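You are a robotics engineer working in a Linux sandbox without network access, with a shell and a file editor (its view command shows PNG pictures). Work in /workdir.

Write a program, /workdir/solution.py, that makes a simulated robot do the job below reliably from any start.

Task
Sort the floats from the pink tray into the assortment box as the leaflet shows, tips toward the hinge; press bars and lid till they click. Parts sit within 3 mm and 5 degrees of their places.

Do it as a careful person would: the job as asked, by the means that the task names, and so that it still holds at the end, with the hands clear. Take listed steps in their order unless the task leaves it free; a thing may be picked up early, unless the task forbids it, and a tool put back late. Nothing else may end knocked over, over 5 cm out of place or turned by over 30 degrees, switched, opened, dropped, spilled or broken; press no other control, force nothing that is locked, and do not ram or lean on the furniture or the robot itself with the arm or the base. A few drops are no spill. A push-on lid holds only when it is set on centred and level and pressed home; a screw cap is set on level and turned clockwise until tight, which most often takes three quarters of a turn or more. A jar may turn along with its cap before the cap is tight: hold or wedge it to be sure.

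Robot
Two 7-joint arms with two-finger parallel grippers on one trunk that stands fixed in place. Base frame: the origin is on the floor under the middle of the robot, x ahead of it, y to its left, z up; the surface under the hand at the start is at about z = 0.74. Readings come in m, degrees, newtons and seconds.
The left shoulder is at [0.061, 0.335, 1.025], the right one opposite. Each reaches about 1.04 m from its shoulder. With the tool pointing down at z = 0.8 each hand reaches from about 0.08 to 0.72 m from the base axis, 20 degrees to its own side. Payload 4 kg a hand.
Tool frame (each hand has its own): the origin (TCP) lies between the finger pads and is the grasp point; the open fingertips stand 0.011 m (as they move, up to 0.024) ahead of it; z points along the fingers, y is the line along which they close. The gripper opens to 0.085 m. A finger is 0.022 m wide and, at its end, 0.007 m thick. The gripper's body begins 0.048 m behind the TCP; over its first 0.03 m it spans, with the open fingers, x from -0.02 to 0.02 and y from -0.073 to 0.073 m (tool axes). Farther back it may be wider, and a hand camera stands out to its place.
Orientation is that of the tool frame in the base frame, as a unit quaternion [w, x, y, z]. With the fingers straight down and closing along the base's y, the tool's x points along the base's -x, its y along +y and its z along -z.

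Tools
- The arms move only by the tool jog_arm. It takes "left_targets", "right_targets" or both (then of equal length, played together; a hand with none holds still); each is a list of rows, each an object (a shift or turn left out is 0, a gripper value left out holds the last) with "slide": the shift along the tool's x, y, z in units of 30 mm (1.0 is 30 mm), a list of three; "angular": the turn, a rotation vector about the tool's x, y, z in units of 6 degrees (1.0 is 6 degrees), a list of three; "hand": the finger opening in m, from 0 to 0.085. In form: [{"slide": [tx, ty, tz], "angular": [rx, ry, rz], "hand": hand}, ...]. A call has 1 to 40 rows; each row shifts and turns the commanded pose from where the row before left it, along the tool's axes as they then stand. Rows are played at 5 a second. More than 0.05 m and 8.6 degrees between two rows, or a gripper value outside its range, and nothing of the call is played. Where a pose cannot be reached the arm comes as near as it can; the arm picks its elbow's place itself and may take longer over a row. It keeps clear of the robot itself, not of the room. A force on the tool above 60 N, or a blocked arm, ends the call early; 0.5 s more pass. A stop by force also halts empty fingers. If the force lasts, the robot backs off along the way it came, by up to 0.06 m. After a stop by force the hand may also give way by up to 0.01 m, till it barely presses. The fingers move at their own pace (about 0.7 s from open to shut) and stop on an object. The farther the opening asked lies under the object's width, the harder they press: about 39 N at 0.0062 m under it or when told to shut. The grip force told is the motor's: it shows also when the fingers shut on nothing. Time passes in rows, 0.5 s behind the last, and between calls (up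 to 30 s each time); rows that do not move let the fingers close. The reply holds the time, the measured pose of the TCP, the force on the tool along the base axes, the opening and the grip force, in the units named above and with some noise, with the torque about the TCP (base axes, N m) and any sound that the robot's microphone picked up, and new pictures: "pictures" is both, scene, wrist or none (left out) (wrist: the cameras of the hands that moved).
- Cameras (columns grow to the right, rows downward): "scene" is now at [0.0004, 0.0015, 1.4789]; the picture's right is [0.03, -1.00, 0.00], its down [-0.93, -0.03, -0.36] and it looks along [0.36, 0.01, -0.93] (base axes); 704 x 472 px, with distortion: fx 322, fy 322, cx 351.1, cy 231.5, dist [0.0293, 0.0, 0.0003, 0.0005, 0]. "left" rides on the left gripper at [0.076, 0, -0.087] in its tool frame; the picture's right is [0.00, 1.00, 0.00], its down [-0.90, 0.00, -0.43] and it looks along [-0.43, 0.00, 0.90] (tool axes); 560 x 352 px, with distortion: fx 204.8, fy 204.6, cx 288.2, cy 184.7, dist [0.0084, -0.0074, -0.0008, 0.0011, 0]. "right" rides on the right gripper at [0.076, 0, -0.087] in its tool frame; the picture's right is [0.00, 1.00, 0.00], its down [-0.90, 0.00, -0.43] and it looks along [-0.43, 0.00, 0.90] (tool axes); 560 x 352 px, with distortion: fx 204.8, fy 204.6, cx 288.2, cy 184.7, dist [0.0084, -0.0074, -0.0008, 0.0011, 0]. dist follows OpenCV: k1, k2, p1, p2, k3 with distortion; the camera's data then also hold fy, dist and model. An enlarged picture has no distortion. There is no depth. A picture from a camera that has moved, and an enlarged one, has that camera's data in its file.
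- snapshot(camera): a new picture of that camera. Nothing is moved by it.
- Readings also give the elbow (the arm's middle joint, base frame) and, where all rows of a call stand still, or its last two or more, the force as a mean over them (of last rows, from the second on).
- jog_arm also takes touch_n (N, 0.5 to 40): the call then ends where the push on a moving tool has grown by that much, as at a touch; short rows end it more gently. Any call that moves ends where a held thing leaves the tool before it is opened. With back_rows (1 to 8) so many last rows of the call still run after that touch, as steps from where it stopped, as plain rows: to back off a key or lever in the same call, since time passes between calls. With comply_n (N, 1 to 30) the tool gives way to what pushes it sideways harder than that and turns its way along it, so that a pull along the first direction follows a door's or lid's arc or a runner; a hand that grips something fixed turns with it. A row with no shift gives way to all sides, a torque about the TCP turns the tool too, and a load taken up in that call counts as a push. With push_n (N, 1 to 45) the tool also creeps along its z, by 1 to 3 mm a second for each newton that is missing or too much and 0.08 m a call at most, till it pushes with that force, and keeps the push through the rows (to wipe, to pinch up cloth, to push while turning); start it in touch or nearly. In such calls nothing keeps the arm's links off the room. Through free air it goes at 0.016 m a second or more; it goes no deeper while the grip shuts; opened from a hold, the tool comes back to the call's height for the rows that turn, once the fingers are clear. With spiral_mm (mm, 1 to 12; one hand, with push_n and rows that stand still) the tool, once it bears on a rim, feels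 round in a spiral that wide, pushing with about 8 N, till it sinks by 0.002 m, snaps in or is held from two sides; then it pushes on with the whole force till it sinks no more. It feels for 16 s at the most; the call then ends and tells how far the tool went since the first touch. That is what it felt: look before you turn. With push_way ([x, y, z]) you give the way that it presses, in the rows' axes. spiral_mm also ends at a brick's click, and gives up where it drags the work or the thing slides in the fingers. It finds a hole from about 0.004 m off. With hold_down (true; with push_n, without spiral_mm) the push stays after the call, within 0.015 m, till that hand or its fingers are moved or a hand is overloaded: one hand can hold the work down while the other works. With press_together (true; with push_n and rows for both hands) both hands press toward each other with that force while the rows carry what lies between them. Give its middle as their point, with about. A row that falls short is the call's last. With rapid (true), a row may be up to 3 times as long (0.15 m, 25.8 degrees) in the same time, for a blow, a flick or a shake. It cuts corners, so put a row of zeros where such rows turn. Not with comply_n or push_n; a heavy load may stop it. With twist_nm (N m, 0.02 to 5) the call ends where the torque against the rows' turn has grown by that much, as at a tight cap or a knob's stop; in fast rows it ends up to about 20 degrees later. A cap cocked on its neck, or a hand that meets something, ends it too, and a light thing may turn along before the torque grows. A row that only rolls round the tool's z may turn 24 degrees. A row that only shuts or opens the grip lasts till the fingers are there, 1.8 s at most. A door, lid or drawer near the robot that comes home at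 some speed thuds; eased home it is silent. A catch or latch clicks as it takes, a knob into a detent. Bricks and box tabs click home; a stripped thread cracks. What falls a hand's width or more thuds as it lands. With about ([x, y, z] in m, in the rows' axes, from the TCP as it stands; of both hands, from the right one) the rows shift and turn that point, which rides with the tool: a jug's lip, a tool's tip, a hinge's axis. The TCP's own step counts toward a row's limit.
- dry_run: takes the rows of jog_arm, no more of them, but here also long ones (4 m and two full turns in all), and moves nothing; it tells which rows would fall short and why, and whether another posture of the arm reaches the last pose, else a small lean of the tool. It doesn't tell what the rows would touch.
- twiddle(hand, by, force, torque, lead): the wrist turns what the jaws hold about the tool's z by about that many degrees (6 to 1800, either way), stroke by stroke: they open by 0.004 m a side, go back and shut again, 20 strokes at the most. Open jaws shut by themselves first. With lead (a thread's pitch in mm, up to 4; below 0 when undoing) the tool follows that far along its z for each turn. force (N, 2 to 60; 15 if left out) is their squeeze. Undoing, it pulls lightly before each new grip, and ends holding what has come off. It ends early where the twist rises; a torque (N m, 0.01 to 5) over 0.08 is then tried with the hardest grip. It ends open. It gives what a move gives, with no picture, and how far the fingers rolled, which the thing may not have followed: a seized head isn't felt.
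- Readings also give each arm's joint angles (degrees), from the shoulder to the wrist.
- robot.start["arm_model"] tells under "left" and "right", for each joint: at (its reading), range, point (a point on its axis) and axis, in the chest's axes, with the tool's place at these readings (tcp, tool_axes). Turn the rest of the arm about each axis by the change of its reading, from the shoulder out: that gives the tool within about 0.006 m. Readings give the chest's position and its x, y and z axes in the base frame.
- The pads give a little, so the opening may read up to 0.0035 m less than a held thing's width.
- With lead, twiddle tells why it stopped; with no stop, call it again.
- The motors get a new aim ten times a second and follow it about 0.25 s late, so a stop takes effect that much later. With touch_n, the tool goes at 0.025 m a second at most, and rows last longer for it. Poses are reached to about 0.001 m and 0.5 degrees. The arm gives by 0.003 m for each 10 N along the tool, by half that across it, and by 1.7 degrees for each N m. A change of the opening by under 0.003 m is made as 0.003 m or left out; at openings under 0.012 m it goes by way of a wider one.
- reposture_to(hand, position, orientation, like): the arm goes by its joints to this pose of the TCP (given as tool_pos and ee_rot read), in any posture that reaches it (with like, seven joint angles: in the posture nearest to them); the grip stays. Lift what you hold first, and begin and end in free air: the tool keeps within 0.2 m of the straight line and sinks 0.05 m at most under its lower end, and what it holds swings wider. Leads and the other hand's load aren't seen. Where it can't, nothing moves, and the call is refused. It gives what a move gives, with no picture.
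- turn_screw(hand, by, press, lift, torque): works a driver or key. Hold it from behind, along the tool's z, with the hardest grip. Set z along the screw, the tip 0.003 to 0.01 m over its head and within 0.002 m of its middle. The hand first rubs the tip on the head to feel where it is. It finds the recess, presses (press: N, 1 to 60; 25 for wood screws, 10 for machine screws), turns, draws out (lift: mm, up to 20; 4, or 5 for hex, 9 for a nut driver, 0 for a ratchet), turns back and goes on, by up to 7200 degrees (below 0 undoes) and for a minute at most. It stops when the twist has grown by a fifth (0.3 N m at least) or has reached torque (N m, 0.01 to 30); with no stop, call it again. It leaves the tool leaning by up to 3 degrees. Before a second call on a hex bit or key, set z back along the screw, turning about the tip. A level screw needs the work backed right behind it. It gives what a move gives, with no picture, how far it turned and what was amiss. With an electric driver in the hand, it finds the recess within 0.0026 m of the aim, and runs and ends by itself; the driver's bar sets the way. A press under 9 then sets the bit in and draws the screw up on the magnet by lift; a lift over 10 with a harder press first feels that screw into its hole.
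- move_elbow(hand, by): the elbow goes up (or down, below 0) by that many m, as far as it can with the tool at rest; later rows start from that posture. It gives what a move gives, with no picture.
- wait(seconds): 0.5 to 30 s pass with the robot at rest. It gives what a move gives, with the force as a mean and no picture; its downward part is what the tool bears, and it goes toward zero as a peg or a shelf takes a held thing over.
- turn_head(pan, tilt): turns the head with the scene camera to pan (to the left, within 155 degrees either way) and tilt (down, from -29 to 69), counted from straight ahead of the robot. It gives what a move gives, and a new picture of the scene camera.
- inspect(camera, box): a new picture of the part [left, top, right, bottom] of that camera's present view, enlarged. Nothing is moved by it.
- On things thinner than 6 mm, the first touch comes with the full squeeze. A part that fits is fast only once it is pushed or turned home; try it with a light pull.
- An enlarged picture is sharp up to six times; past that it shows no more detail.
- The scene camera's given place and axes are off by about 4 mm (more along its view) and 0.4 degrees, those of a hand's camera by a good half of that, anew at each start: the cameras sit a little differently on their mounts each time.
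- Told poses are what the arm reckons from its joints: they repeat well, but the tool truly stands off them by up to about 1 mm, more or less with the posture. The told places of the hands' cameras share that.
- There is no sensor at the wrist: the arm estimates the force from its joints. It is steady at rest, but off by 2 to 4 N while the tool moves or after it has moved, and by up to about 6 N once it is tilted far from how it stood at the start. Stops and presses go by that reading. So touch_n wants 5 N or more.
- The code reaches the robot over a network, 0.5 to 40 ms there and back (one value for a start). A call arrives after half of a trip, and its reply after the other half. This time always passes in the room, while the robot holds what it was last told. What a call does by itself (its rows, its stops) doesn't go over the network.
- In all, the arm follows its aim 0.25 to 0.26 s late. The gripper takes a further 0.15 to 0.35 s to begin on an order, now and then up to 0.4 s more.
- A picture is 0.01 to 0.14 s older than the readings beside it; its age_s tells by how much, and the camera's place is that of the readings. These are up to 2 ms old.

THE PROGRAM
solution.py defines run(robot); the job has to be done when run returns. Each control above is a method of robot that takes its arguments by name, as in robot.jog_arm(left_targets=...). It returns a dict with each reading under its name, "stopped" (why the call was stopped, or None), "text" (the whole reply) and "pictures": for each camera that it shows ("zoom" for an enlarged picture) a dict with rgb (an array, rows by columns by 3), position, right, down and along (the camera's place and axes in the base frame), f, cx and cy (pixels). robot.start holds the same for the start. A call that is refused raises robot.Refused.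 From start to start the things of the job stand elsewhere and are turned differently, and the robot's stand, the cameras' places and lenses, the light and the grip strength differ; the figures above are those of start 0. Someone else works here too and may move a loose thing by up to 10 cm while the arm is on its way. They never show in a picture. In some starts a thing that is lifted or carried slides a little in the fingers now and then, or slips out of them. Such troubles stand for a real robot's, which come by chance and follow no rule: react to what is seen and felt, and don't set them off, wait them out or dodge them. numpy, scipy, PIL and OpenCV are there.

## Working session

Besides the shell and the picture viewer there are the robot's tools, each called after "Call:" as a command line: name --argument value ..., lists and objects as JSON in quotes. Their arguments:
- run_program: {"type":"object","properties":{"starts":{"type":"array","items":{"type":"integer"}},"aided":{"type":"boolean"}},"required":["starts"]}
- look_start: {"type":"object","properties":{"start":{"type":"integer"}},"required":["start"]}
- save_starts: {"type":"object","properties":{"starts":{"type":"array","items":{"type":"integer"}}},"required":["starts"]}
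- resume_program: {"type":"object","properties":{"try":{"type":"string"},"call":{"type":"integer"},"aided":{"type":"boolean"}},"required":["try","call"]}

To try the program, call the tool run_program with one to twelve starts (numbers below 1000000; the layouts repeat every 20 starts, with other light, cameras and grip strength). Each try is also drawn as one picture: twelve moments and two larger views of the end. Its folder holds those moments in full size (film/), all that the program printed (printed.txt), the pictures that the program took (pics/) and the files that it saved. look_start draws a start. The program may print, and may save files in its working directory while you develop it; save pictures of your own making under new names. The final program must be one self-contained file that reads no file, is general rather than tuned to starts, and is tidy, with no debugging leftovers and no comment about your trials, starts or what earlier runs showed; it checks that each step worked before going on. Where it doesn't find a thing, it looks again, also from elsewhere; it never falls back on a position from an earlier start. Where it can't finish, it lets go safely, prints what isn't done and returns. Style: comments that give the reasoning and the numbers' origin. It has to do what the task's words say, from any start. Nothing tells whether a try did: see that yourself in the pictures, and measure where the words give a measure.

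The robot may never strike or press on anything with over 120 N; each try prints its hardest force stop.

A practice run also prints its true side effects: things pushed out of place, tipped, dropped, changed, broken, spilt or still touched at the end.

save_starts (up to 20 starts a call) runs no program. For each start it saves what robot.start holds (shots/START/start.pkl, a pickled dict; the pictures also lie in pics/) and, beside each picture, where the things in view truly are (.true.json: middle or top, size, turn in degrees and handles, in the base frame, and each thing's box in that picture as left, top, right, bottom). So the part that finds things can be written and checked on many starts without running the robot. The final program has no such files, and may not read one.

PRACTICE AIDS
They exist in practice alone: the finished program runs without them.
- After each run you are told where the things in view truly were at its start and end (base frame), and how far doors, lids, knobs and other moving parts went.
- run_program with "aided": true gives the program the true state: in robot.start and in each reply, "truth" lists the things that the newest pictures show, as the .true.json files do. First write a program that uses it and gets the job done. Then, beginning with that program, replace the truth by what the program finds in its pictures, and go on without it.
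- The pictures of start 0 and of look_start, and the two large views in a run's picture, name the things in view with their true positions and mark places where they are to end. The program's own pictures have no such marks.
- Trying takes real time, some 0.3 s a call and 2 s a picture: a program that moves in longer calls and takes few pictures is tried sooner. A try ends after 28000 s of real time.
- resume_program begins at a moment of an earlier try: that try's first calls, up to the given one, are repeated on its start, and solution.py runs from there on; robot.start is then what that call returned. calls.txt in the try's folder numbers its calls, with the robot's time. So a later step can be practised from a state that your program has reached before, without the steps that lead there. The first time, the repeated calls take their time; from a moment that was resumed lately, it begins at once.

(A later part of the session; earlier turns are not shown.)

Call:
run_program --starts '[106,107,111,113,119,103,110,114,118,102]' --aided true

```text
start 106: the program ran to its end; ended at 1283 s after 749 calls; force stops 0; side effects: none; picture: runs/031_start106/film.png
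truly, at the start (base frame, m): assortment box middle [0.439, 0.011, 0.757], turned -7.0 degrees; big wooden float middle [0.517, 0.226, 0.751], turned -12.0 degrees; big wooden float middle [0.527, 0.335, 0.751], turned 7.0 degrees; big wooden float middle [0.344, 0.243, 0.751], turned -175.0 degrees; big pink float middle [0.521, 0.281, 0.75], turned 165.0 degrees; big pink float middle [0.533, 0.39, 0.75], turned -12.0 degrees; big pink float middle [0.351, 0.297, 0.75], turned 1.0 degrees; big lime float middle [0.447, 0.398, 0.751], turned 172.0 degrees; big lime float middle [0.356, 0.352, 0.751], turned 172.0 degrees; big lime float middle [0.36, 0.407, 0.751], turned -21.0 degrees; big orange float middle [0.439, 0.344, 0.753], turned -9.0 degrees; big orange float middle [0.429, 0.235, 0.753], turned -19.0 degrees; big orange float middle [0.452, 0.282, 0.753], turned -48.0 degrees; long divider middle [0.422, -0.145, 0.761], turned 0.0 degrees; short divider middle [0.422, -0.185, 0.761], turned 0.0 degrees; keeper bar middle [0.519, -0.433, 0.746], turned -32.0 degrees
truly, at the end (base frame, m): assortment box middle [0.438, 0.013, 0.757], turned -7.0 degrees; big wooden float middle [0.385, 0.059, 0.75], turned 83.0 degrees; big wooden float middle [0.354, 0.063, 0.75], turned 85.0 degrees; big wooden float middle [0.416, 0.054, 0.75], turned 83.0 degrees; big pink float middle [0.471, 0.047, 0.749], turned 83.0 degrees; big pink float middle [0.502, 0.043, 0.749], turned 83.0 degrees; big pink float middle [0.532, 0.039, 0.749], turned 82.0 degrees; big lime float middle [0.375, -0.021, 0.75], turned 84.0 degrees; big lime float middle [0.406, -0.028, 0.75], turned 82.0 degrees; big lime float middle [0.344, -0.019, 0.75], turned 85.0 degrees; big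 orange float middle [0.49, -0.036, 0.752], turned 86.0 degrees; big orange float middle [0.523, -0.04, 0.752], turned 82.0 degrees; big orange float middle [0.458, -0.033, 0.752], turned 87.0 degrees; long divider middle [0.438, 0.013, 0.756], turned 173.0 degrees; short divider middle [0.438, 0.014, 0.756], turned 83.0 degrees; keeper bar middle [0.504, 0.067, 0.763], turned -7.0 degrees
The box is filled and shut.

start 107: the program ran to its end; ended at 1327 s after 741 calls; force stops 0; side effects: none; picture: runs/031_start107/film.png
truly, at the start (base frame, m): assortment box middle [0.502, 0.029, 0.757], turned -84.0 degrees; big wooden float middle [0.623, 0.233, 0.751], turned -7.0 degrees; big wooden float middle [0.623, 0.343, 0.751], turned 13.0 degrees; big wooden float middle [0.45, 0.233, 0.751], turned -169.0 degrees; big pink float middle [0.623, 0.288, 0.75], turned 170.0 degrees; big pink float middle [0.623, 0.398, 0.75], turned -7.0 degrees; big pink float middle [0.451, 0.288, 0.75], turned 7.0 degrees; big lime float middle [0.538, 0.398, 0.751], turned 177.0 degrees; big lime float middle [0.452, 0.343, 0.751], turned 178.0 degrees; big lime float middle [0.45, 0.398, 0.751], turned -16.0 degrees; big orange float middle [0.535, 0.343, 0.753], turned -3.0 degrees; big orange float middle [0.535, 0.233, 0.753], turned -13.0 degrees; big orange float middle [0.535, 0.287, 0.753], turned 14.0 degrees; long divider middle [0.522, -0.145, 0.761], turned 0.0 degrees; short divider middle [0.522, -0.185, 0.761], turned 0.0 degrees; keeper bar middle [0.671, -0.33, 0.746], turned 94.0 degrees
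truly, at the end (base frame, m): assortment box middle [0.507, 0.029, 0.757], turned -84.0 degrees; big wooden float middle [0.544, 0.059, 0.75], turned 9.0 degrees; big wooden float middle [0.537, 0.122, 0.75], turned 5.0 degrees; big wooden float middle [0.54, 0.091, 0.75], turned 6.0 degrees; big pink float middle [0.549, 0.005, 0.749], turned 6.0 degrees; big pink float middle [0.551, -0.027, 0.749], turned 6.0 degrees; big pink float middle [0.553, -0.058, 0.749], turned 5.0 degrees; big lime float middle [0.458, 0.083, 0.75], turned 6.0 degrees; big lime float middle [0.461, 0.051, 0.75], turned 6.0 degrees; big lime float middle [0.454, 0.114, 0.75], turned 6.0 degrees; big orange float middle [0.47, -0.034, 0.752], turned 7.0 degrees; big orange float middle [0.467, -0.002, 0.752], turned 7.0 degrees; big orange float middle [0.475, -0.065, 0.752], turned 9.0 degrees; long divider middle [0.507, 0.029, 0.756], turned 95.0 degrees; short divider middle [0.508, 0.029, 0.756], turned 6.0 degrees; keeper bar middle [0.488, -0.032, 0.763], turned -85.0 degrees
Trying again: the right arm was stopped: stopped in row 4 (right hand): the held thing left the tool; the commanded pose is now the measured one.
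Trying again: the fingers have not caught the keeper bar.
Trying again: there was no room to take the keeper bar.
The box is filled and shut.

start 111: the program ran to its end; ended at 1052 s after 631 calls; force stops 0; side effects: none; picture: runs/031_start111/film.png
truly, at the start (base frame, m): assortment box middle [0.326, 0.073, 0.757], turned -84.0 degrees; big wooden float middle [0.475, 0.281, 0.751], turned -8.0 degrees; big wooden float middle [0.477, 0.391, 0.751], turned 12.0 degrees; big wooden float middle [0.302, 0.284, 0.751], turned -170.0 degrees; big pink float middle [0.475, 0.336, 0.75], turned 169.0 degrees; big pink float middle [0.478, 0.446, 0.75], turned -8.0 degrees; big pink float middle [0.304, 0.339, 0.75], turned 6.0 degrees; big lime float middle [0.392, 0.447, 0.751], turned 176.0 degrees; big lime float middle [0.305, 0.394, 0.751], turned 177.0 degrees; big lime float middle [0.305, 0.449, 0.751], turned -17.0 degrees; big orange float middle [0.389, 0.392, 0.753], turned -4.0 degrees; big orange float middle [0.387, 0.283, 0.753], turned -14.0 degrees; big orange float middle [0.404, 0.336, 0.753], turned 40.0 degrees; long divider middle [0.372, -0.095, 0.761], turned 0.0 degrees; short divider middle [0.372, -0.135, 0.761], turned 0.0 degrees; keeper bar middle [0.309, -0.323, 0.746], turned 158.0 degrees
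truly, at the end (base frame, m): assortment box middle [0.329, 0.077, 0.757], turned -84.0 degrees; big wooden float middle [0.365, 0.107, 0.75], turned 7.0 degrees; big wooden float middle [0.358, 0.169, 0.75], turned 7.0 degrees; big wooden float middle [0.362, 0.138, 0.75], turned 7.0 degrees; big pink float middle [0.37, 0.054, 0.749], turned 7.0 degrees; big pink float middle [0.374, 0.022, 0.749], turned 8.0 degrees; big pink float middle [0.378, -0.009, 0.749], turned 6.0 degrees; big lime float middle [0.28, 0.129, 0.75], turned 7.0 degrees; big lime float middle [0.283, 0.099, 0.75], turned 7.0 degrees; big lime float middle [0.276, 0.161, 0.75], turned 5.0 degrees; big orange float middle [0.297, -0.016, 0.752], turned 10.0 degrees; big orange float middle [0.294, 0.015, 0.752], turned 8.0 degrees; big orange float middle [0.29, 0.046, 0.752], turned 7.0 degrees; long divider middle [0.33, 0.076, 0.756], turned 96.0 degrees; short divider middle [0.33, 0.076, 0.756], turned 6.0 degrees; keeper bar middle [0.397, 0.025, 0.763], turned 96.0 degrees
The box is filled and shut.

start 113: the program ran to its end; ended at 1458 s after 832 calls; force stops 0; side effects: none; picture: runs/031_start113/film.png
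truly, at the start (base frame, m): assortment box middle [0.485, 0.049, 0.757], turned -2.0 degrees; big wooden float middle [0.623, 0.232, 0.751], turned -7.0 degrees; big wooden float middle [0.623, 0.343, 0.751], turned 13.0 degrees; big wooden float middle [0.451, 0.232, 0.751], turned -169.0 degrees; big pink float middle [0.623, 0.288, 0.75], turned 170.0 degrees; big pink float middle [0.623, 0.397, 0.75], turned -7.0 degrees; big pink float middle [0.451, 0.288, 0.75], turned 7.0 degrees; big lime float middle [0.538, 0.397, 0.751], turned 177.0 degrees; big lime float middle [0.452, 0.342, 0.751], turned 178.0 degrees; big lime float middle [0.45, 0.398, 0.751], turned -16.0 degrees; big orange float middle [0.535, 0.343, 0.753], turned -3.0 degrees; big orange float middle [0.535, 0.233, 0.753], turned -13.0 degrees; big orange float middle [0.507, 0.297, 0.753], turned -82.0 degrees; long divider middle [0.522, -0.145, 0.761], turned 0.0 degrees; short divider middle [0.522, -0.185, 0.761], turned 0.0 degrees; keeper bar middle [0.4, -0.322, 0.754], turned 87.0 degrees
truly, at the end (base frame, m): assortment box middle [0.496, 0.05, 0.757], turned -1.0 degrees; big wooden float middle [0.439, 0.09, 0.75], turned 91.0 degrees; big wooden float middle [0.408, 0.09, 0.75], turned 90.0 degrees; big wooden float middle [0.47, 0.09, 0.75], turned 90.0 degrees; big pink float middle [0.525, 0.086, 0.749], turned 88.0 degrees; big pink float middle [0.556, 0.085, 0.749], turned 89.0 degrees; big pink float middle [0.587, 0.085, 0.749], turned 89.0 degrees; big lime float middle [0.436, 0.007, 0.75], turned 89.0 degrees; big lime float middle [0.467, 0.006, 0.75], turned 89.0 degrees; big lime float middle [0.405, 0.007, 0.75], turned 88.0 degrees; big orange float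 middle [0.583, 0.007, 0.752], turned 93.0 degrees; big orange float middle [0.553, 0.008, 0.752], turned 95.0 degrees; big orange float middle [0.521, 0.008, 0.752], turned 90.0 degrees; long divider middle [0.496, 0.05, 0.756], turned 179.0 degrees; short divider middle [0.496, 0.051, 0.756], turned 89.0 degrees; keeper bar middle [0.437, 0.026, 0.763], turned -1.0 degrees
The box is filled and shut.

start 119: the program ran to its end; ended at 1097 s after 624 calls; force stops 0; side effects: none; picture: runs/031_start119/film.png
truly, at the start (base frame, m): assortment box middle [0.468, 0.03, 0.757], turned 17.0 degrees; big wooden float middle [0.573, 0.233, 0.751], turned -7.0 degrees; big wooden float middle [0.573, 0.343, 0.751], turned 13.0 degrees; big wooden float middle [0.4, 0.233, 0.751], turned -169.0 degrees; big pink float middle [0.573, 0.288, 0.75], turned 170.0 degrees; big pink float middle [0.573, 0.398, 0.75], turned -7.0 degrees; big pink float middle [0.401, 0.288, 0.75], turned 7.0 degrees; big lime float middle [0.488, 0.398, 0.751], turned 177.0 degrees; big lime float middle [0.402, 0.343, 0.751], turned 178.0 degrees; big lime float middle [0.4, 0.398, 0.751], turned -16.0 degrees; big orange float middle [0.499, 0.342, 0.753], turned -122.0 degrees; big orange float middle [0.485, 0.233, 0.753], turned -13.0 degrees; big orange float middle [0.485, 0.287, 0.753], turned 14.0 degrees; long divider middle [0.477, -0.138, 0.761], turned -3.0 degrees; short divider middle [0.475, -0.178, 0.761], turned -3.0 degrees; keeper bar middle [0.41, -0.21, 0.754], turned -6.0 degrees
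truly, at the end (base frame, m): assortment box middle [0.47, 0.034, 0.757], turned 18.0 degrees; big wooden float middle [0.433, 0.063, 0.75], turned 108.0 degrees; big wooden float middle [0.373, 0.045, 0.75], turned 109.0 degrees; big wooden float middle [0.403, 0.054, 0.75], turned 108.0 degrees; big pink float middle [0.485, 0.078, 0.749], turned 107.0 degrees; big pink float middle [0.514, 0.087, 0.749], turned 108.0 degrees; big pink float middle [0.545, 0.097, 0.749], turned 108.0 degrees; big lime float middle [0.428, -0.025, 0.75], turned 108.0 degrees; big lime float middle [0.458, -0.017, 0.75], turned 108.0 degrees; big lime float middle [0.399, -0.036, 0.75], turned 109.0 degrees; big orange float middle [0.538, 0.012, 0.752], turned 109.0 degrees; big orange float middle [0.568, 0.02, 0.752], turned 110.0 degrees; big orange float middle [0.509, 0.001, 0.752], turned 111.0 degrees; long divider middle [0.469, 0.034, 0.756], turned -162.0 degrees; short divider middle [0.47, 0.034, 0.756], turned 108.0 degrees; keeper bar middle [0.396, 0.075, 0.763], turned -162.0 degrees
Trying again: the long divider has slipped from the fingers.
The box is filled and shut.

start 103: the program ran to its end; ended at 1162 s after 665 calls; force stops 0; side effects: none; picture: runs/031_start103/film.png
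truly, at the start (base frame, m): assortment box middle [0.392, 0.093, 0.757], turned -86.0 degrees; big wooden float middle [0.523, 0.282, 0.751], turned -7.0 degrees; big wooden float middle [0.523, 0.393, 0.751], turned 13.0 degrees; big wooden float middle [0.351, 0.282, 0.751], turned -169.0 degrees; big pink float middle [0.523, 0.338, 0.75], turned 170.0 degrees; big pink float middle [0.523, 0.447, 0.75], turned -7.0 degrees; big pink float middle [0.351, 0.338, 0.75], turned 7.0 degrees; big lime float middle [0.438, 0.447, 0.751], turned 177.0 degrees; big lime float middle [0.352, 0.392, 0.751], turned 178.0 degrees; big lime float middle [0.35, 0.448, 0.751], turned -16.0 degrees; big orange float middle [0.435, 0.393, 0.753], turned -3.0 degrees; big orange float middle [0.435, 0.283, 0.753], turned -13.0 degrees; big orange float middle [0.435, 0.337, 0.753], turned 14.0 degrees; long divider middle [0.422, -0.095, 0.761], turned 0.0 degrees; short divider middle [0.422, -0.135, 0.761], turned 0.0 degrees; keeper bar middle [0.357, -0.195, 0.754], turned 0.0 degrees
truly, at the end (base frame, m): assortment box middle [0.397, 0.099, 0.757], turned -87.0 degrees; big wooden float middle [0.435, 0.128, 0.75], turned 4.0 degrees; big wooden float middle [0.431, 0.191, 0.75], turned 2.0 degrees; big wooden float middle [0.433, 0.16, 0.75], turned 3.0 degrees; big pink float middle [0.436, 0.074, 0.749], turned 3.0 degrees; big pink float middle [0.44, 0.012, 0.749], turned 3.0 degrees; big pink float middle [0.438, 0.043, 0.749], turned 2.0 degrees; big lime float middle [0.351, 0.155, 0.75], turned 3.0 degrees; big lime float middle [0.35, 0.123, 0.75], turned 4.0 degrees; big lime float middle [0.347, 0.187, 0.75], turned 3.0 degrees; big orange float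 middle [0.356, 0.07, 0.752], turned 5.0 degrees; big orange float middle [0.358, 0.039, 0.752], turned 4.0 degrees; big orange float middle [0.359, 0.007, 0.752], turned 1.0 degrees; long divider middle [0.397, 0.1, 0.756], turned 93.0 degrees; short divider middle [0.397, 0.1, 0.756], turned 3.0 degrees; keeper bar middle [0.455, 0.161, 0.763], turned 93.0 degrees
Trying again: the short divider does not go down into its place.
The box is filled and shut.

start 110: the program ran to its end; ended at 1234 s after 701 calls; force stops 0; side effects: none; picture: runs/031_start110/film.png
truly, at the start (base frame, m): assortment box middle [0.456, 0.007, 0.757], turned -5.0 degrees; big wooden float middle [0.558, 0.181, 0.751], turned -9.0 degrees; big wooden float middle [0.562, 0.291, 0.751], turned 10.0 degrees; big wooden float middle [0.385, 0.187, 0.751], turned -171.0 degrees; big pink float middle [0.559, 0.236, 0.75], turned 168.0 degrees; big pink float middle [0.564, 0.346, 0.75], turned -9.0 degrees; big pink float middle [0.388, 0.243, 0.75], turned 5.0 degrees; big lime float middle [0.478, 0.349, 0.751], turned 175.0 degrees; big lime float middle [0.39, 0.297, 0.751], turned 176.0 degrees; big lime float middle [0.391, 0.353, 0.751], turned -18.0 degrees; big orange float middle [0.474, 0.294, 0.753], turned -5.0 degrees; big orange float middle [0.47, 0.185, 0.753], turned -15.0 degrees; big orange float middle [0.472, 0.239, 0.753], turned 12.0 degrees; long divider middle [0.472, -0.195, 0.761], turned 0.0 degrees; short divider middle [0.472, -0.235, 0.761], turned 0.0 degrees; keeper bar middle [0.462, -0.49, 0.746], turned 170.0 degrees
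truly, at the end (base frame, m): assortment box middle [0.462, 0.009, 0.757], turned -6.0 degrees; big wooden float middle [0.439, 0.05, 0.75], turned 85.0 degrees; big wooden float middle [0.377, 0.056, 0.75], turned 81.0 degrees; big wooden float middle [0.409, 0.053, 0.75], turned 85.0 degrees; big pink float middle [0.494, 0.043, 0.749], turned 84.0 degrees; big pink float middle [0.525, 0.04, 0.749], turned 84.0 degrees; big pink float middle [0.556, 0.038, 0.749], turned 84.0 degrees; big lime float middle [0.4, -0.029, 0.75], turned 83.0 degrees; big lime float middle [0.43, -0.032, 0.75], turned 84.0 degrees; big lime float middle [0.369, -0.027, 0.75], turned 84.0 degrees; big orange float middle [0.484, -0.036, 0.752], turned 87.0 degrees; big orange float middle [0.515, -0.04, 0.752], turned 88.0 degrees; big orange float middle [0.548, -0.043, 0.752], turned 86.0 degrees; long divider middle [0.463, 0.009, 0.756], turned 174.0 degrees; short divider middle [0.462, 0.01, 0.756], turned 84.0 degrees; keeper bar middle [0.411, 0.077, 0.763], turned -6.0 degrees
Trying again: the keeper bar is no longer where it was.
The box is filled and shut.

start 114: the program ran to its end; ended at 1039 s after 602 calls; force stops 0; side effects: none; picture: runs/031_start114/film.png
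truly, at the start (base frame, m): assortment box middle [0.331, 0.045, 0.757], turned -89.0 degrees; big wooden float middle [0.473, 0.232, 0.751], turned -7.0 degrees; big wooden float middle [0.473, 0.343, 0.751], turned 13.0 degrees; big wooden float middle [0.301, 0.232, 0.751], turned -169.0 degrees; big pink float middle [0.473, 0.288, 0.75], turned 170.0 degrees; big pink float middle [0.473, 0.397, 0.75], turned -7.0 degrees; big pink float middle [0.301, 0.288, 0.75], turned 7.0 degrees; big lime float middle [0.388, 0.397, 0.751], turned 177.0 degrees; big lime float middle [0.302, 0.342, 0.751], turned 178.0 degrees; big lime float middle [0.3, 0.398, 0.751], turned -16.0 degrees; big orange float middle [0.385, 0.343, 0.753], turned -3.0 degrees; big orange float middle [0.385, 0.233, 0.753], turned -13.0 degrees; big orange float middle [0.385, 0.287, 0.753], turned 14.0 degrees; long divider middle [0.372, -0.145, 0.761], turned 0.0 degrees; short divider middle [0.372, -0.185, 0.761], turned 0.0 degrees; keeper bar middle [0.261, -0.353, 0.746], turned 161.0 degrees
truly, at the end (base frame, m): assortment box middle [0.334, 0.047, 0.757], turned -89.0 degrees; big wooden float middle [0.372, 0.107, 0.75], turned 2.0 degrees; big wooden float middle [0.372, 0.138, 0.75], turned 0.0 degrees; big wooden float middle [0.372, 0.074, 0.75], turned 3.0 degrees; big pink float middle [0.371, 0.02, 0.749], turned 1.0 degrees; big pink float middle [0.372, -0.012, 0.749], turned 1.0 degrees; big pink float middle [0.372, -0.041, 0.749], turned 1.0 degrees; big lime float middle [0.289, 0.105, 0.75], turned 1.0 degrees; big lime float middle [0.29, 0.074, 0.75], turned 2.0 degrees; big lime float middle [0.289, 0.137, 0.75], turned 2.0 degrees; big orange float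 middle [0.291, 0.021, 0.752], turned 3.0 degrees; big orange float middle [0.293, -0.011, 0.752], turned 3.0 degrees; big orange float middle [0.292, -0.042, 0.752], turned 3.0 degrees; long divider middle [0.334, 0.048, 0.756], turned 91.0 degrees; short divider middle [0.334, 0.048, 0.756], turned 1.0 degrees; keeper bar middle [0.309, -0.011, 0.763], turned 91.0 degrees
The box is filled and shut.

start 118: the program ran to its end; ended at 1102 s after 647 calls; force stops 0; side effects: none; picture: runs/031_start118/film.png
truly, at the start (base frame, m): assortment box middle [0.361, -0.006, 0.757], turned -89.0 degrees; big wooden float middle [0.523, 0.183, 0.751], turned -7.0 degrees; big wooden float middle [0.523, 0.293, 0.751], turned 13.0 degrees; big wooden float middle [0.35, 0.183, 0.751], turned -169.0 degrees; big pink float middle [0.523, 0.238, 0.75], turned 170.0 degrees; big pink float middle [0.523, 0.348, 0.75], turned -7.0 degrees; big pink float middle [0.351, 0.238, 0.75], turned 7.0 degrees; big lime float middle [0.438, 0.348, 0.751], turned 177.0 degrees; big lime float middle [0.352, 0.293, 0.751], turned 178.0 degrees; big lime float middle [0.35, 0.348, 0.751], turned -16.0 degrees; big orange float middle [0.435, 0.293, 0.753], turned -3.0 degrees; big orange float middle [0.435, 0.183, 0.753], turned -13.0 degrees; big orange float middle [0.453, 0.238, 0.753], turned 108.0 degrees; long divider middle [0.42, -0.191, 0.761], turned 1.0 degrees; short divider middle [0.42, -0.231, 0.761], turned 1.0 degrees; keeper bar middle [0.524, -0.431, 0.746], turned -154.0 degrees
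truly, at the end (base frame, m): assortment box middle [0.365, -0.007, 0.757], turned -89.0 degrees; big wooden float middle [0.404, 0.021, 0.75], turned 1.0 degrees; big wooden float middle [0.402, 0.084, 0.75], turned 3.0 degrees; big wooden float middle [0.404, 0.053, 0.75], turned 2.0 degrees; big pink float middle [0.404, -0.033, 0.749], turned 2.0 degrees; big pink float middle [0.404, -0.065, 0.749], turned 2.0 degrees; big pink float middle [0.404, -0.096, 0.749], turned 2.0 degrees; big lime float middle [0.32, 0.05, 0.75], turned 2.0 degrees; big lime float middle [0.32, 0.019, 0.75], turned 2.0 degrees; big lime float middle [0.319, 0.082, 0.75], turned 2.0 degrees; big orange float middle [0.324, -0.065, 0.752], turned 6.0 degrees; big orange float middle [0.325, -0.098, 0.752], turned 5.0 degrees; big orange float middle [0.324, -0.037, 0.752], turned -2.0 degrees; long divider middle [0.366, -0.007, 0.756], turned 91.0 degrees; short divider middle [0.366, -0.007, 0.756], turned 1.0 degrees; keeper bar middle [0.342, -0.066, 0.763], turned -89.0 degrees
Trying again: the fingers have not caught the keeper bar.
The box is filled and shut.

start 102: the program ran to its end; ended at 1093 s after 641 calls; force stops 0; side effects: none; picture: runs/031_start102/film.png
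truly, at the start (base frame, m): assortment box middle [0.472, 0.11, 0.757], turned 9.0 degrees; big wooden float middle [0.573, 0.283, 0.751], turned -7.0 degrees; big wooden float middle [0.573, 0.393, 0.751], turned 13.0 degrees; big wooden float middle [0.4, 0.283, 0.751], turned -169.0 degrees; big pink float middle [0.573, 0.338, 0.75], turned 170.0 degrees; big pink float middle [0.573, 0.448, 0.75], turned -7.0 degrees; big pink float middle [0.401, 0.338, 0.75], turned 7.0 degrees; big lime float middle [0.487, 0.448, 0.751], turned 177.0 degrees; big lime float middle [0.402, 0.393, 0.751], turned 178.0 degrees; big lime float middle [0.4, 0.448, 0.751], turned -16.0 degrees; big orange float middle [0.485, 0.393, 0.753], turned -3.0 degrees; big orange float middle [0.485, 0.283, 0.753], turned -13.0 degrees; big orange float middle [0.485, 0.337, 0.753], turned 14.0 degrees; long divider middle [0.472, -0.095, 0.761], turned 0.0 degrees; short divider middle [0.472, -0.135, 0.761], turned 0.0 degrees; keeper bar middle [0.418, -0.394, 0.746], turned 83.0 degrees
truly, at the end (base frame, m): assortment box middle [0.479, 0.113, 0.757], turned 9.0 degrees; big wooden float middle [0.414, 0.142, 0.75], turned 99.0 degrees; big wooden float middle [0.383, 0.137, 0.75], turned 98.0 degrees; big wooden float middle [0.445, 0.147, 0.75], turned 101.0 degrees; big pink float middle [0.499, 0.156, 0.749], turned 99.0 degrees; big pink float middle [0.53, 0.159, 0.749], turned 99.0 degrees; big pink float middle [0.561, 0.164, 0.749], turned 100.0 degrees; big lime float middle [0.427, 0.06, 0.75], turned 100.0 degrees; big lime float middle [0.458, 0.066, 0.75], turned 100.0 degrees; big lime float middle [0.397, 0.055, 0.75], turned 99.0 degrees; big orange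 float middle [0.511, 0.076, 0.752], turned 103.0 degrees; big orange float middle [0.573, 0.085, 0.752], turned 101.0 degrees; big orange float middle [0.543, 0.081, 0.752], turned 99.0 degrees; long divider middle [0.478, 0.114, 0.756], turned -171.0 degrees; short divider middle [0.478, 0.114, 0.756], turned 99.0 degrees; keeper bar middle [0.425, 0.079, 0.763], turned 9.0 degrees
The box is filled and shut.
```

```bash
cd /workdir; cat oc.sh dev/orange.py; bash oc.sh 031 | cut -c1-260; python3 sm.py 031
```

```text
for r in runs/$1*; do echo -n "$r"; grep "== install\|chk orange" $r/log.txt | sed -n '/orange/,$p' | tr -d '()' | sed 's/|/ /g' | awk '/==/{printf "\n  %s: ", $3; next}{printf "[%s %s %s] ", $4,$5,$9}'; echo; done
PLACES[:]=PLACES[:2]+CRADLES[9:]
Job.close_lid=lambda s:setattr(s.bench,"lid_open",False)
Job.return_tray=lambda s:None
runs/031_start102
  11: [-0.9 0.5 -0.5] 
  12: [-0.7 0.4 -0.4] [-1.3 0.1 -0.2] 
  13: [-0.6 0.5 -0.7] [-1.7 0.2 1.6] [-0.6 1.4 0.0] 
  14: 
  15: [-0.4 0.5 0.7] [-1.1 1.1 3.2] [-0.5 1.5 2.7] 
  16: 
  17: [-0.9 0.7 1.5] [-1.4 1.2 6.4] [-0.6 1.4 4.8] 
  12: [-0.8 0.8 1.8] [-1.2 1.2 6.3] [-0.9 0.3 2.8] [-1.3 -0.5 0.2] 
  13: [-0.8 0.2 2.7] [-1.1 -0.4 0.2] [-0.3 1.4 4.7] [-0.5 0.4 3.4] [-0.6 1.0 -1.3] [-0.7 1.3 0.9] 
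runs/031_start103
  11: [-0.1 0.2 -1.8] 
  12: [1.0 0.0 -7.0] [-0.1 0.5 -0.6] 
  11: [0.9 0.0 -7.0] [-0.1 0.5 -0.7] [-0.3 0.3 -0.1] [0.7 -0.9 1.9] 
  13: [-0.3 0.4 0.0] [0.1 0.7 6.0] [0.2 0.3 -1.0] 
  12: [-0.2 0.4 -0.0] [0.2 0.7 6.2] [0.2 0.3 -1.0] [0.1 0.3 0.5] [-0.1 0.4 -0.8] [0.4 0.1 -0.4] 
  14: 
  15: [0.0 0.3 0.8] [0.2 0.2 -1.1] [0.3 -0.1 -1.6] 
  16: 
  17: [-0.0 -0.0 0.4] [-0.1 -0.1 -0.0] [-0.2 -0.0 -0.0] 
runs/031_start106
  11: [-1.0 0.2 1.9] 
  12: [-0.7 0.8 4.1] [-0.9 1.1 -0.7] 
  13: [-0.8 0.5 4.4] [1.2 0.9 -5.5] [-0.4 -0.5 -2.7] 
  11: [-0.7 0.4 4.3] [-0.3 -0.6 -2.6] [-0.4 0.4 0.8] [-0.0 -0.5 -2.2] 
  12: [-0.5 0.3 0.7] [1.7 0.5 -4.9] [-0.1 -0.6 -1.9] [-0.2 0.1 -3.4] [0.3 1.6 6.7] [0.4 -0.4 -1.2] 
  12: [-0.3 -0.0 -3.6] [0.2 1.5 6.6] [0.1 -0.5 -1.0] 
  11: [-0.2 0.2 -3.4] [0.3 -0.2 -1.0] [-0.4 -0.3 4.2] [0.3 -0.5 -1.6] 
  11: [-0.6 -0.2 3.9] [0.3 -0.6 -2.5] 
  12: [-0.6 -0.3 4.6] [0.6 -0.4 4.9] [-0.0 -0.7 -1.5] 
  11: [-0.4 -0.4 4.6] [0.3 -0.6 -1.5] [-1.4 -0.6 0.0] [0.7 -0.5 -1.3] 
  12: [-1.4 -0.5 -0.1] [1.2 -0.4 6.1] [0.7 -0.5 -1.4] [-1.4 0.4 2.3] [0.1 0.2 -0.5] [0.6 -0.7 -1.7] 
  14: 
  15: [-1.1 0.1 3.3] [0.2 0.1 1.1] [1.0 -0.7 -1.1] 
  16: 
  17: [-1.1 0.0 4.2] [0.1 -0.0 2.5] [0.8 -0.6 -0.9] 
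runs/031_start107
  11: [-1.2 -1.2 0.1] 
  12: [-0.9 -0.8 2.2] [0.2 1.1 1.6] 
  13: [-0.8 -0.8 2.2] [0.3 1.2 1.8] [0.1 0.2 0.2] 
  14: 
  15: [-0.9 -0.1 2.6] [-0.1 1.0 1.8] [0.3 0.0 -0.2] 
  16: 
  17: 
  17: [-0.7 0.2 1.9] [0.4 1.1 1.3] [0.7 -0.0 0.1] 
  17: [-0.8 0.3 2.1] [0.4 1.2 1.3] [0.6 0.0 0.3] 
  17: [-0.5 0.0 3.9] [0.4 1.0 1.4] [0.9 -0.0 0.1] 
  11: [-0.5 0.0 3.9] [0.5 1.0 1.4] [0.9 -0.0 0.3] [-1.2 0.2 -4.0] [0.8 1.4 4.7] [1.1 0.1 1.6] 
  11: [-1.4 0.1 -3.9] [0.7 1.3 4.6] [0.9 0.0 1.5] [-1.2 0.5 -0.7] [1.2 1.4 5.4] [1.0 0.6 2.7] 
  12: [-1.2 0.4 -0.7] [1.2 1.3 5.5] [1.2 0.6 2.1] [-1.0 0.2 1.0] [-1.2 -0.3 0.0] [1.5 -0.1 2.5] 
  17: [-1.1 0.3 0.9] [-1.5 -0.3 0.5] [1.3 -0.2 2.9] 
  17: [-0.7 0.1 1.9] [-1.1 -0.3 -0.4] [1.5 -0.3 2.0] [-1.3 0.3 1.3] [-1.4 -0.4 0.9] [1.1 -0.4 3.2] 
runs/031_start110
  11: [-1.3 0.6 2.9] 
  12: [-1.5 0.8 2.7] [-1.4 -0.5 -1.9] 
  12: [-1.3 0.8 2.9] [-1.4 -0.5 -1.8] 
  13: [-1.2 0.5 3.7] [-1.7 1.1 1.9] [-0.6 1.1 6.9] 
  12: [-1.2 0.7 3.8] [-1.8 1.3 1.9] [-1.1 0.7 4.5] [-1.6 0.1 0.9] 
  11: [-1.2 0.6 4.3] [-0.1 -0.8 0.1] 
  12: [-0.2 -0.9 -0.0] [-1.1 0.1 1.2] 
  13: [-0.1 -0.8 0.6] [-1.1 0.2 1.0] [-0.1 1.6 10.0] [-0.1 -1.1 0.7] [-1.0 1.2 6.4] [-1.1 1.1 1.3] 
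  12: [-0.1 -1.1 0.4] [-0.9 1.2 6.6] [-0.9 1.1 1.3] [-0.7 0.5 0.2] [-0.8 0.7 1.1] [-0.9 -0.6 1.3] 
  14: 
  14: [-0.3 0.9 0.9] [-0.7 1.2 0.8] [-0.8 -0.2 0.3] 
  15: [-0.3 0.7 1.7] [-0.7 1.1 1.5] [-0.9 -0.4 0.3] 
  16: 
  17: [-0.7 0.8 1.9] [-0.9 0.9 3.5] [-1.1 -0.6 1.5] 
runs/031_start111
  11: [-1.2 0.7 0.3] 
  12: [-1.0 0.6 0.5] [0.0 0.9 -0.7] 
  13: [-0.7 0.6 -0.1] [-0.2 1.2 -0.5] [-0.9 1.7 0.8] 
  14: 
  15: [-0.6 0.8 0.0] [0.2 1.1 -0.2] [-0.6 1.6 1.4] 
  16: 
  17: [-0.8 0.8 0.7] [-0.1 1.2 1.0] [-1.0 1.7 2.9] 
runs/031_start113
  11: [-0.9 0.6 3.0] 
  12: [-0.5 0.7 3.4] [0.2 0.1 0.7] 
  13: [-0.8 0.7 3.3] [-1.0 1.1 8.2] [-1.1 1.9 6.8] 
  12: [-0.9 0.8 3.3] [-1.1 1.2 8.3] [-0.5 -0.1 3.6] [-1.2 -0.2 3.1] 
  11: [-0.6 -0.2 3.6] [0.1 -0.5 -1.7] 
  12: [0.1 -0.5 -1.7] [-0.9 -0.8 3.7] [-0.1 -0.2 0.3] [0.4 0.2 0.1] 
  13: [-0.1 -0.3 0.2] [0.4 0.1 0.2] [-0.1 0.9 10.3] [0.3 -0.4 1.2] [0.5 -0.1 0.6] [0.1 1.1 -2.6] 
  13: [0.1 -0.2 1.0] [0.4 0.0 0.7] [-0.1 1.2 -2.7] [0.2 -0.1 1.2] [1.0 -0.3 1.8] [-0.2 1.0 -0.2] 
  14: 
  15: [0.6 -0.1 1.9] [1.2 -0.4 2.2] [0.1 0.8 0.6] 
  16: 
  17: [0.8 0.2 3.8] [1.3 0.2 3.9] [-0.1 1.5 2.9] 
  11: [0.8 0.2 3.9] [-0.0 1.5 2.8] [1.2 0.2 0.2] [0.4 1.7 3.0] 
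  12: [1.1 0.1 -0.1] [1.6 0.3 4.4] [0.5 1.6 3.0] 
runs/031_start114
  11: [-1.3 -0.0 -0.2] 
  12: [-1.2 -0.0 -0.3] [0.8 1.0 0.1] 
  13: [-1.0 0.6 0.4] [1.0 1.2 -0.4] [-0.4 0.4 -0.5] 
  14: 
  15: [-0.9 0.4 0.9] [0.9 1.2 0.4] [-0.4 0.5 -0.0] 
  16: 
  17: [-0.9 0.3 1.4] [0.7 1.2 1.3] [-0.6 0.3 0.6] 
runs/031_start118
  11: [0.8 0.8 -1.9] 
  12: [0.7 0.9 -1.9] [-1.1 0.6 2.6] 
  13: [0.4 -2.1 -3.2] [-1.0 1.1 4.3] [-0.4 0.2 0.4] 
  14: 
  15: 
  15: [0.5 -2.0 -2.8] [-0.8 1.1 4.4] [-0.4 0.5 0.5] [0.3 -1.9 -3.1] [-0.9 1.3 4.4] [-0.4 0.5 1.0] 
  16: 
  17: [-0.2 -1.6 -2.6] [-1.0 1.1 4.1] [-0.5 0.4 2.2] 
runs/031_start119
  11: [-1.4 -0.8 -2.7] 
  11: [-1.4 -0.7 -2.6] [-0.7 -0.2 7.0] 
  11: [-0.8 -0.3 6.6] [-0.7 0.5 0.7] 
  12: [-0.5 0.5 0.4] [1.0 -0.1 -1.5] 
  13: [-0.6 0.5 0.2] [0.7 0.8 -1.6] [-0.7 -0.1 -0.9] 
  14: 
  15: [-0.4 0.4 1.0] [1.0 0.7 -0.7] [-0.5 0.2 -0.1] 
  16: 
  17: [-0.7 0.6 2.8] [0.6 0.8 0.8] [-0.8 0.8 0.9] 
031_start102 0 1 2D 3 4 5 6 7 8 9 10 11 12 13 14 15 16 17[box3mm,0.0] 12 13 clo retD
031_start103 0 1:t12P! 1 2D 3 4 5 6 7 8 9 10 11 12 11 13 12 14 15 16 17 clo retD
031_start106 0 1 2D 3 4 5 6 7 8 9 10 11:t2{slid 2.6 p-0.2} 12 13 11 12 12 11 11 12 11 12 14 15[box3mm,-0.2] 16 17 clo retD
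031_start107 0 1 2 3 4 5 6 7 8 9 10 11 12 13 14 15 16 17DROP! 17s! 17s! 17 11 11 12 17P 17 clo ret
031_start110 0 1:t7 2D 3 4 5 6 7 8 9 10 11 12 12 13 12 11 12 13 12 14! 14 15 16 17[box3mm,-0.1] clo retD
031_start111 0 1 2 3 4 5 6 7P 7 8 9 9 10 11 12 13 14 15[box2mm,0.1] 16 17H clo ret
031_start113 0 1:t7 2D 3 4 5[box4mm,0.0] 6 7 8{slid 1.9 p0.3} 8 9{slid 4.2 p0.2} 9 9 10 10 11 12 13 12 11 12 13 13 14 15 16 17 11 12 clo retD
031_start114 0:t3 1 2D 3 4 5 6 7P 7 8 9 10 11 12 13 14 15 16 17 clo retD
031_start118 0:t8 1:t3 2D 3 4 5 6 7 8 9 9 10 11 12 13 14 15! 15 16 17s clo retD
031_start119 0DROP! 0 1 2D{slid 1.7 p-0.1} 3 4 5 6{slid 3.1 p0.0} 7 8 9 10 11 11 11 12 13 14 15 16 17 clo retD
```

```bash
cd /workdir && awk '/== install 11/{p=1} p' runs/031_start113/log.txt | grep -v "seen\|  view\|chk [wpl]" | cut -c1-140 | sed -n 38,135p | grep -v "fit pick" 
```

```text
   jog#478 l 12 {'touch_n': 6} t825 [529.1 358.7 771.3] y165 w28.9 g0 F [ 0.8 -0.9  0.1] j [  21   47   38 -126]  
   jog#479 l 1  t826 [529.1 358.9 771.5] y165 w16.8 g17 F [ 0.4 -1.   0.5] j [  21   47   38 -126]  
   jog#480 l 1  t827 [529.1 358.8 771.5] y165 w16.8 g16 F [ 0.5 -1.   0.3] j [  21   47   38 -126]  
   jog#481 l 5  t829 [528.8 358.3 807.1] y165 w16.8 g17 F [ 0.  -0.1 -1.1] j [  22   43   41 -129]  
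 - insert  12 orange float #481 real 1009
   elbow [7.8, 39.1, 17.2, 101.0, -15.9, 42.0, -147.9] [0.5287, 0.3583, 0.807] 830.4
   jog#483 l 6  t832 [527.7 357.9 972.8] y165 w16.8 g17 F [-0.6 -0.8 -0.4] j [  11   25   22 -152]  
   jog#484 l 40  t841 [541.8  -2.1 882.4] y-92 w16.8 g17 F [ 0.  -0.2 -0.7] j [ 17  50 -37  38]  
   jog#485 l 3  t842 [541.9  -2.  815.6] y-92 w16.8 g17 F [-0.2 -1.   0.5] j [ 17  55 -35  36]  
   jog#486 l 2  t843 [541.9  -1.3 815.7] y-92 w16.8 g18 F [-0.7 -0.9 -0.2] j [ 17  55 -35  36]  
   jog#487 l 2  t844 [544.1  -1.2 816.5] y-92 w16.8 g16 F [-2.2 -0.8 -0.5] j [ 17  55 -35  36]  
  fit_box box (487.0 48.1 742.8|0.0 0.0 -2.0) 1.53 err [ -0.    0.1 -14.2] -0
  load (-3.7 0.1 18.6|0.0 173.0 0.4) change (0.2 0.1 0.1|0.0 -0.1 -0.0)
   jog#490 l 1  t845 [544.2  -1.3 816.8] y-92 w16.8 g16 F [-2.  -0.9 -0.4] j [ 17  55 -35  36]  
   jog#491 l 9 {'touch_n': 6} t847 [543.5  -1.4 782. ] y-92 w16.8 g17 F [-0.1 -0.6  1.1] j [ 18  58 -33  35]  
   jog#492 l 9 {'touch_n': 6} t850 [543.8  -1.6 773.5] y-92 w16.8 g17 F [-1.1  0.1  1.5] j [ 18  58 -33  35] stopped in row 9 (left hand): t
   jog#493 l 1  t851 [543.7  -1.6 773.5] y-92 w18.7 g0 F [-0.9 -0.3  0.8] j [ 18  58 -33  35]  
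   jog#494 l 5  t852 [543.8  -1.5 808.4] y-92 w18.7 g0 F [ 0.5 -0.8 -2. ] j [ 18  55 -34  36]  
 - check_box 12 orange float #494 real 1036
   elbow [29.9, 51.3, -8.9, 72.5, 8.6, 57.1, 52.0] [0.5439, -0.0015, 0.8083] 854.1
   jog#496 l 1  t855 [543.6  -1.6 813.5] y-92 w18.7 g0 F [ 0.2 -0.3 -2.8] j [29 50 -9 52]  
   jog#497 l 5  t856 [547.5  95.8 873.3] y-92 w18.7 g0 F [ 0.  -1.7 -0.6] j [ 19  40 -10  60]  
  fit_box box (487.3 48.0 742.8|0.0 0.0 -2.1) 3.88 err [  0.3   0.  -14.2] -0
   chk orange float (-0.5 0.7 -0.0|0.0 0.0 3.4) 0.92 true (-1.0 0.1 0.5|0.2 7.0 4.1)
   chk orange float (0.2 0.1 0.0|0.0 -0.0 0.7) 0.91 true (0.1 -0.3 0.4|0.1 7.0 1.1)
== install 13 orange float #498 real 1040
   jog#499 l 4  t858 [546.6  95.6 970.4] y-92 w18.7 g0 F [-1.5  0.1 -1.2] j [ 19  35 -11  61]  
   jog#500 l 29  t864 [535.1 468.3 882.8] y86 w18.7 g0 F [-0.6 -0.4  1. ] j [  3  36  31 -51]  
   jog#501 l 2  t866 [535.1 467.9 883.2] y86 w18.7 g0 F [-0.7 -0.4  0.6] j [  3  36  31 -51]  
   jog#502 l 2  t866 [533.  467.7 882.2] y86 w18.7 g0 F [ 0.3 -0.7  0.3] j [  3  36  31 -51]  
  grasp ('(-1.5 -0.0 20.3|-0.0 -173.0 -0.0)', 29, True, 0.0)
   elbow [0.3, 35.4, 26.5, 92.1, -18.1, 56.5, -54.2] [0.533, 0.4677, 0.8824] 868.0
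   jog#505 l 14  t871 [529.9 467.4 806.5] y175 w28.9 g0 F [-0.5 -1.1  1.5] j [  11   47   45 -124]  
   jog#507 l 12 {'touch_n': 6} t874 [530.2 467.7 772.6] y175 w28.9 g0 F [-0.3 -1.   0.4] j [   9   50   42 -122]  
   jog#508 l 1  t876 [530.1 467.8 772.7] y175 w16.8 g17 F [ 0.1 -1.9  0. ] j [   9   50   42 -121]  
   jog#509 l 1  t876 [530.  467.8 772.6] y175 w16.8 g17 F [ 0.1 -1.9  0. ] j [   9   50   42 -121]  
   jog#510 l 5  t878 [530.  466.9 808. ] y175 w16.8 g17 F [ 1.   0.4 -1.3] j [  11   46   45 -124]  
 - insert  13 orange float #510 real 1058
   elbow [-10.8, 40.2, 8.7, 96.7, -8.1, 43.2, -151.4] [0.5303, 0.4678, 0.8076] 880.0
   jog#512 l 6  t882 [528.9 467.2 972. ] y175 w16.8 g17 F [-0.3 -0.1 -0.9] j [  -9   27   11 -153]  
   jog#513 l 40  t890 [574.   -5.1 903.7] y-92 w16.8 g17 F [-0.9 -0.4  0.8] j [ 14  56 -49  37]  
   jog#514 l 4  t892 [573.5  -4.  816. ] y-92 w16.8 g17 F [ 0.1 -0.2  1.2] j [ 14  61 -45  34]  
   jog#515 l 2  t892 [573.   -3.9 816.4] y-92 w16.8 g17 F [ 0.4 -0.4  0.8] j [ 14  61 -45  34]  
   jog#516 l 2  t894 [575.1  -2.9 817.2] y-92 w16.8 g17 F [ 0.3 -0.6  0.4] j [ 14  61 -45  35]  
  fit_box box (487.4 47.8 742.8|0.0 0.0 -2.0) 1.38 err [  0.4  -0.2 -14.2] 0
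  load (-4.1 0.2 19.8|1.3 173.1 0.6) change (0.0 0.2 -0.0|-0.0 -0.3 0.4)
   jog#519 l 1  t894 [576.   -3.  817.1] y-93 w16.8 g17 F [-0.1 -0.5 -0.4] j [ 13  61 -46  35]  
   jog#520 l 9 {'touch_n': 6} t897 [576.   -3.1 782.9] y-93 w16.8 g17 F [1.2 0.  0.8] j [ 13  64 -45  34]  
   jog#521 l 9 {'touch_n': 6} t899 [576.1  -3.  773.3] y-93 w16.8 g17 F [-0.2  1.   5.3] j [ 13  65 -45  34]  
   jog#522 l 1  t900 [576.2  -3.2 773.2] y-93 w18.7 g1 F [0.1 0.  4.4] j [ 13  65 -45  34]  
   jog#523 l 5  t902 [575.9  -3.2 806.5] y-93 w18.3 g0 F [-1.2 -0.2 -1.7] j [ 13  62 -46  35]  
   jog#524 l 2  t903 [575.9  -3.1 806.3] y-93 w18.3 g0 F [-1.2 -0.2 -1.7] j [ 13  62 -46  35]  
   jog#525 l 2  t904 [576.   -3.1 808.5] y-93 w18.3 g0 F [-0.9 -0.5 -1.9] j [ 13  62 -46  35]  
 - check_box 13 orange float #525 real 1086
   elbow [28.1, 54.9, -10.3, 64.6, 9.7, 61.7, 54.4] [0.5759, -0.0031, 0.8084] 905.6
   jog#527 l 1  t906 [576.3  -3.2 814.4] y-93 w18.3 g0 F [-0.6 -0.8 -1.6] j [ 28  54 -10  54]  
   jog#528 l 5  t908 [547.1  95.7 873.5] y-92 w18.3 g0 F [ 0.6 -0.2  0.6] j [ 18  41 -11  59]  
  fit_box box (489.0 47.8 742.8|0.0 0.0 -1.8) 3.94 err [ -0.    0.8 -14.2] 0
   chk orange float (-0.8 0.7 0.0|0.0 -0.0 3.3) 0.92 true (-0.1 0.4 0.4|0.2 7.0 3.8)
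   chk orange float (-1.0 1.1 -0.0|-0.0 0.0 8.2) 0.92 true (-0.2 0.9 0.4|0.5 7.0 8.8)
   chk orange float (-1.1 1.9 0.0|0.0 0.0 6.8) 0.94 true (-0.2 2.4 0.4|0.4 7.0 6.8)
== install 12 orange float #529 real 1096
 - check_box 12 orange float #529 real 1096
   jog#530 l 3  t914 [548.3  95.7 873.4] y-92 w18.3 g0 F [ 0.6 -0.6  0.8] j [ 18  41 -11  59]  
  fit_box box (489.3 47.8 742.8|0.0 0.0 -1.8) 3.68 err [  0.3   0.8 -14.2] 0
   chk orange float (-0.9 0.8 0.0|-0.0 -0.0 3.3) 0.91 true (-0.1 0.4 0.4|0.2 7.0 3.7)
   chk orange float (-1.1 1.2 0.0|0.0 0.0 8.3) 0.91 true (-0.2 0.9 0.4|0.5 7.0 8.7)
   jog#532 l 5  t921 [432.8  99.9 873.1] y-92 w18.3 g0 F [ 1.5 -0.6 -0.1] j [ 22  29 -13  51]  
  fit_box box (488.5 47.8 742.8|0.0 0.0 -1.8) 3.88 err [ -0.5   0.8 -14.2] 0
   jog#534 l 16  t930 [544.3   1.7 881.2] y7 w18.3 g0 F [-1.4  0.7 -0.5] j [ 40  45  13 -33]  
  grasp ('(-1.5 -0.0 20.3|-0.0 -173.0 -0.0)', 23, True, 1.8)
   jog#536 l 15  t936 [544.4  -2.2 806.2] y-83 w22.2 g0 F [-0.7 -0.4  1.6] j [29 51 -9 42]  
   jog#538 l 12 {'touch_n': 6} t939 [546.1  -2.9 774. ] y-83 w22.2 g0 F [-1.5  0.3  4.8] j [30 54 -8 41]  
   jog#539 l 1  t940 [546.   -3.4 773.6] y-83 w16.8 g17 F [-0.4 -1.8  4.8] j [29 54 -9 42]  
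   jog#540 l 1  t941 [546.   -3.4 773.6] y-83 w16.8 g17 F [-0.3 -1.7  4.6] j [29 54 -9 42]  
  load (-5.6 -0.1 21.7|0.4 172.8 0.0) change (0.6 -0.1 0.2|-0.0 -0.2 0.2)
   jog#542 l 1  t942 [546.   -3.  773.6] y-83 w16.8 g17 F [ 0.  -2.   3.3] j [29 54 -9 42]  
   jog#543 l 2 {'touch_n': 10} t943 [546.   -3.3 773.3] y-92 w16.8 g17 F [ 0.6 -0.5  1.7] j [ 28  54 -11  50]  
   jog#544 l 2  t944 [545.3  -3.  773.3] y-92 w16.8 g17 F [1.  0.1 1.1] j [ 28  54 -11  49]  
   jog#545 l 2 {'touch_n': 6} t945 [545.1  -3.9 773.4] y-92 w16.8 g17 F [0.  0.4 4.2] j [ 28  54 -11  49]  
   jog#546 l 1  t946 [545.   -4.1 773.2] y-92 w18.3 g0 F [-0.1  0.6  4.2] j [ 28  54 -11  49]  
   jog#547 l 5  t947 [545.2  -4.1 806.5] y-92 w18.7 g0 F [ 0.2 -0.8 -1.4] j [ 28  51 -12  50]  
   jog#548 l 2  t948 [545.   -3.8 805.8] y-92 w18.7 g0 F [ 0.2 -0.9 -1.3] j [ 28  51 -12  50]  
   jog#549 l 2  t949 [544.9  -2.8 809.2] y-92 w18.7 g0 F [ 0.4 -0.3 -2.2] j [ 28  51 -12  50]  
 - check_box 12 orange float #549 real 1153
   jog#550 l 1  t950 [545.1  -3.  814. ] y-92 w18.7 g0 F [ 0.2 -0.8 -2. ] j [ 28  51 -12  50]  
   jog#551 l 5  t952 [547.9  96.  873.3] y-92 w18.7 g0 F [ 0.5  0.  -0.1] j [ 18  41 -12  59]  
  fit_box box (490.1 46.7 742.8|0.0 0.0 -1.6) 3.89 err [  0.1   0.7 -14.2] 0
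   chk orange float (-0.5 -0.1 0.0|-0.0 0.0 3.6) 0.92 true (-0.2 -0.5 0.4|0.2 7.0 3.6)
   chk orange float (-1.2 -0.2 -0.0|-0.0 -0.0 3.1) 0.93 true (-0.3 -1.0 0.4|0.2 7.0 3.6)
== install 11 orange float #552 real 1161
 - check_box 11 orange float #552 real 1161
```

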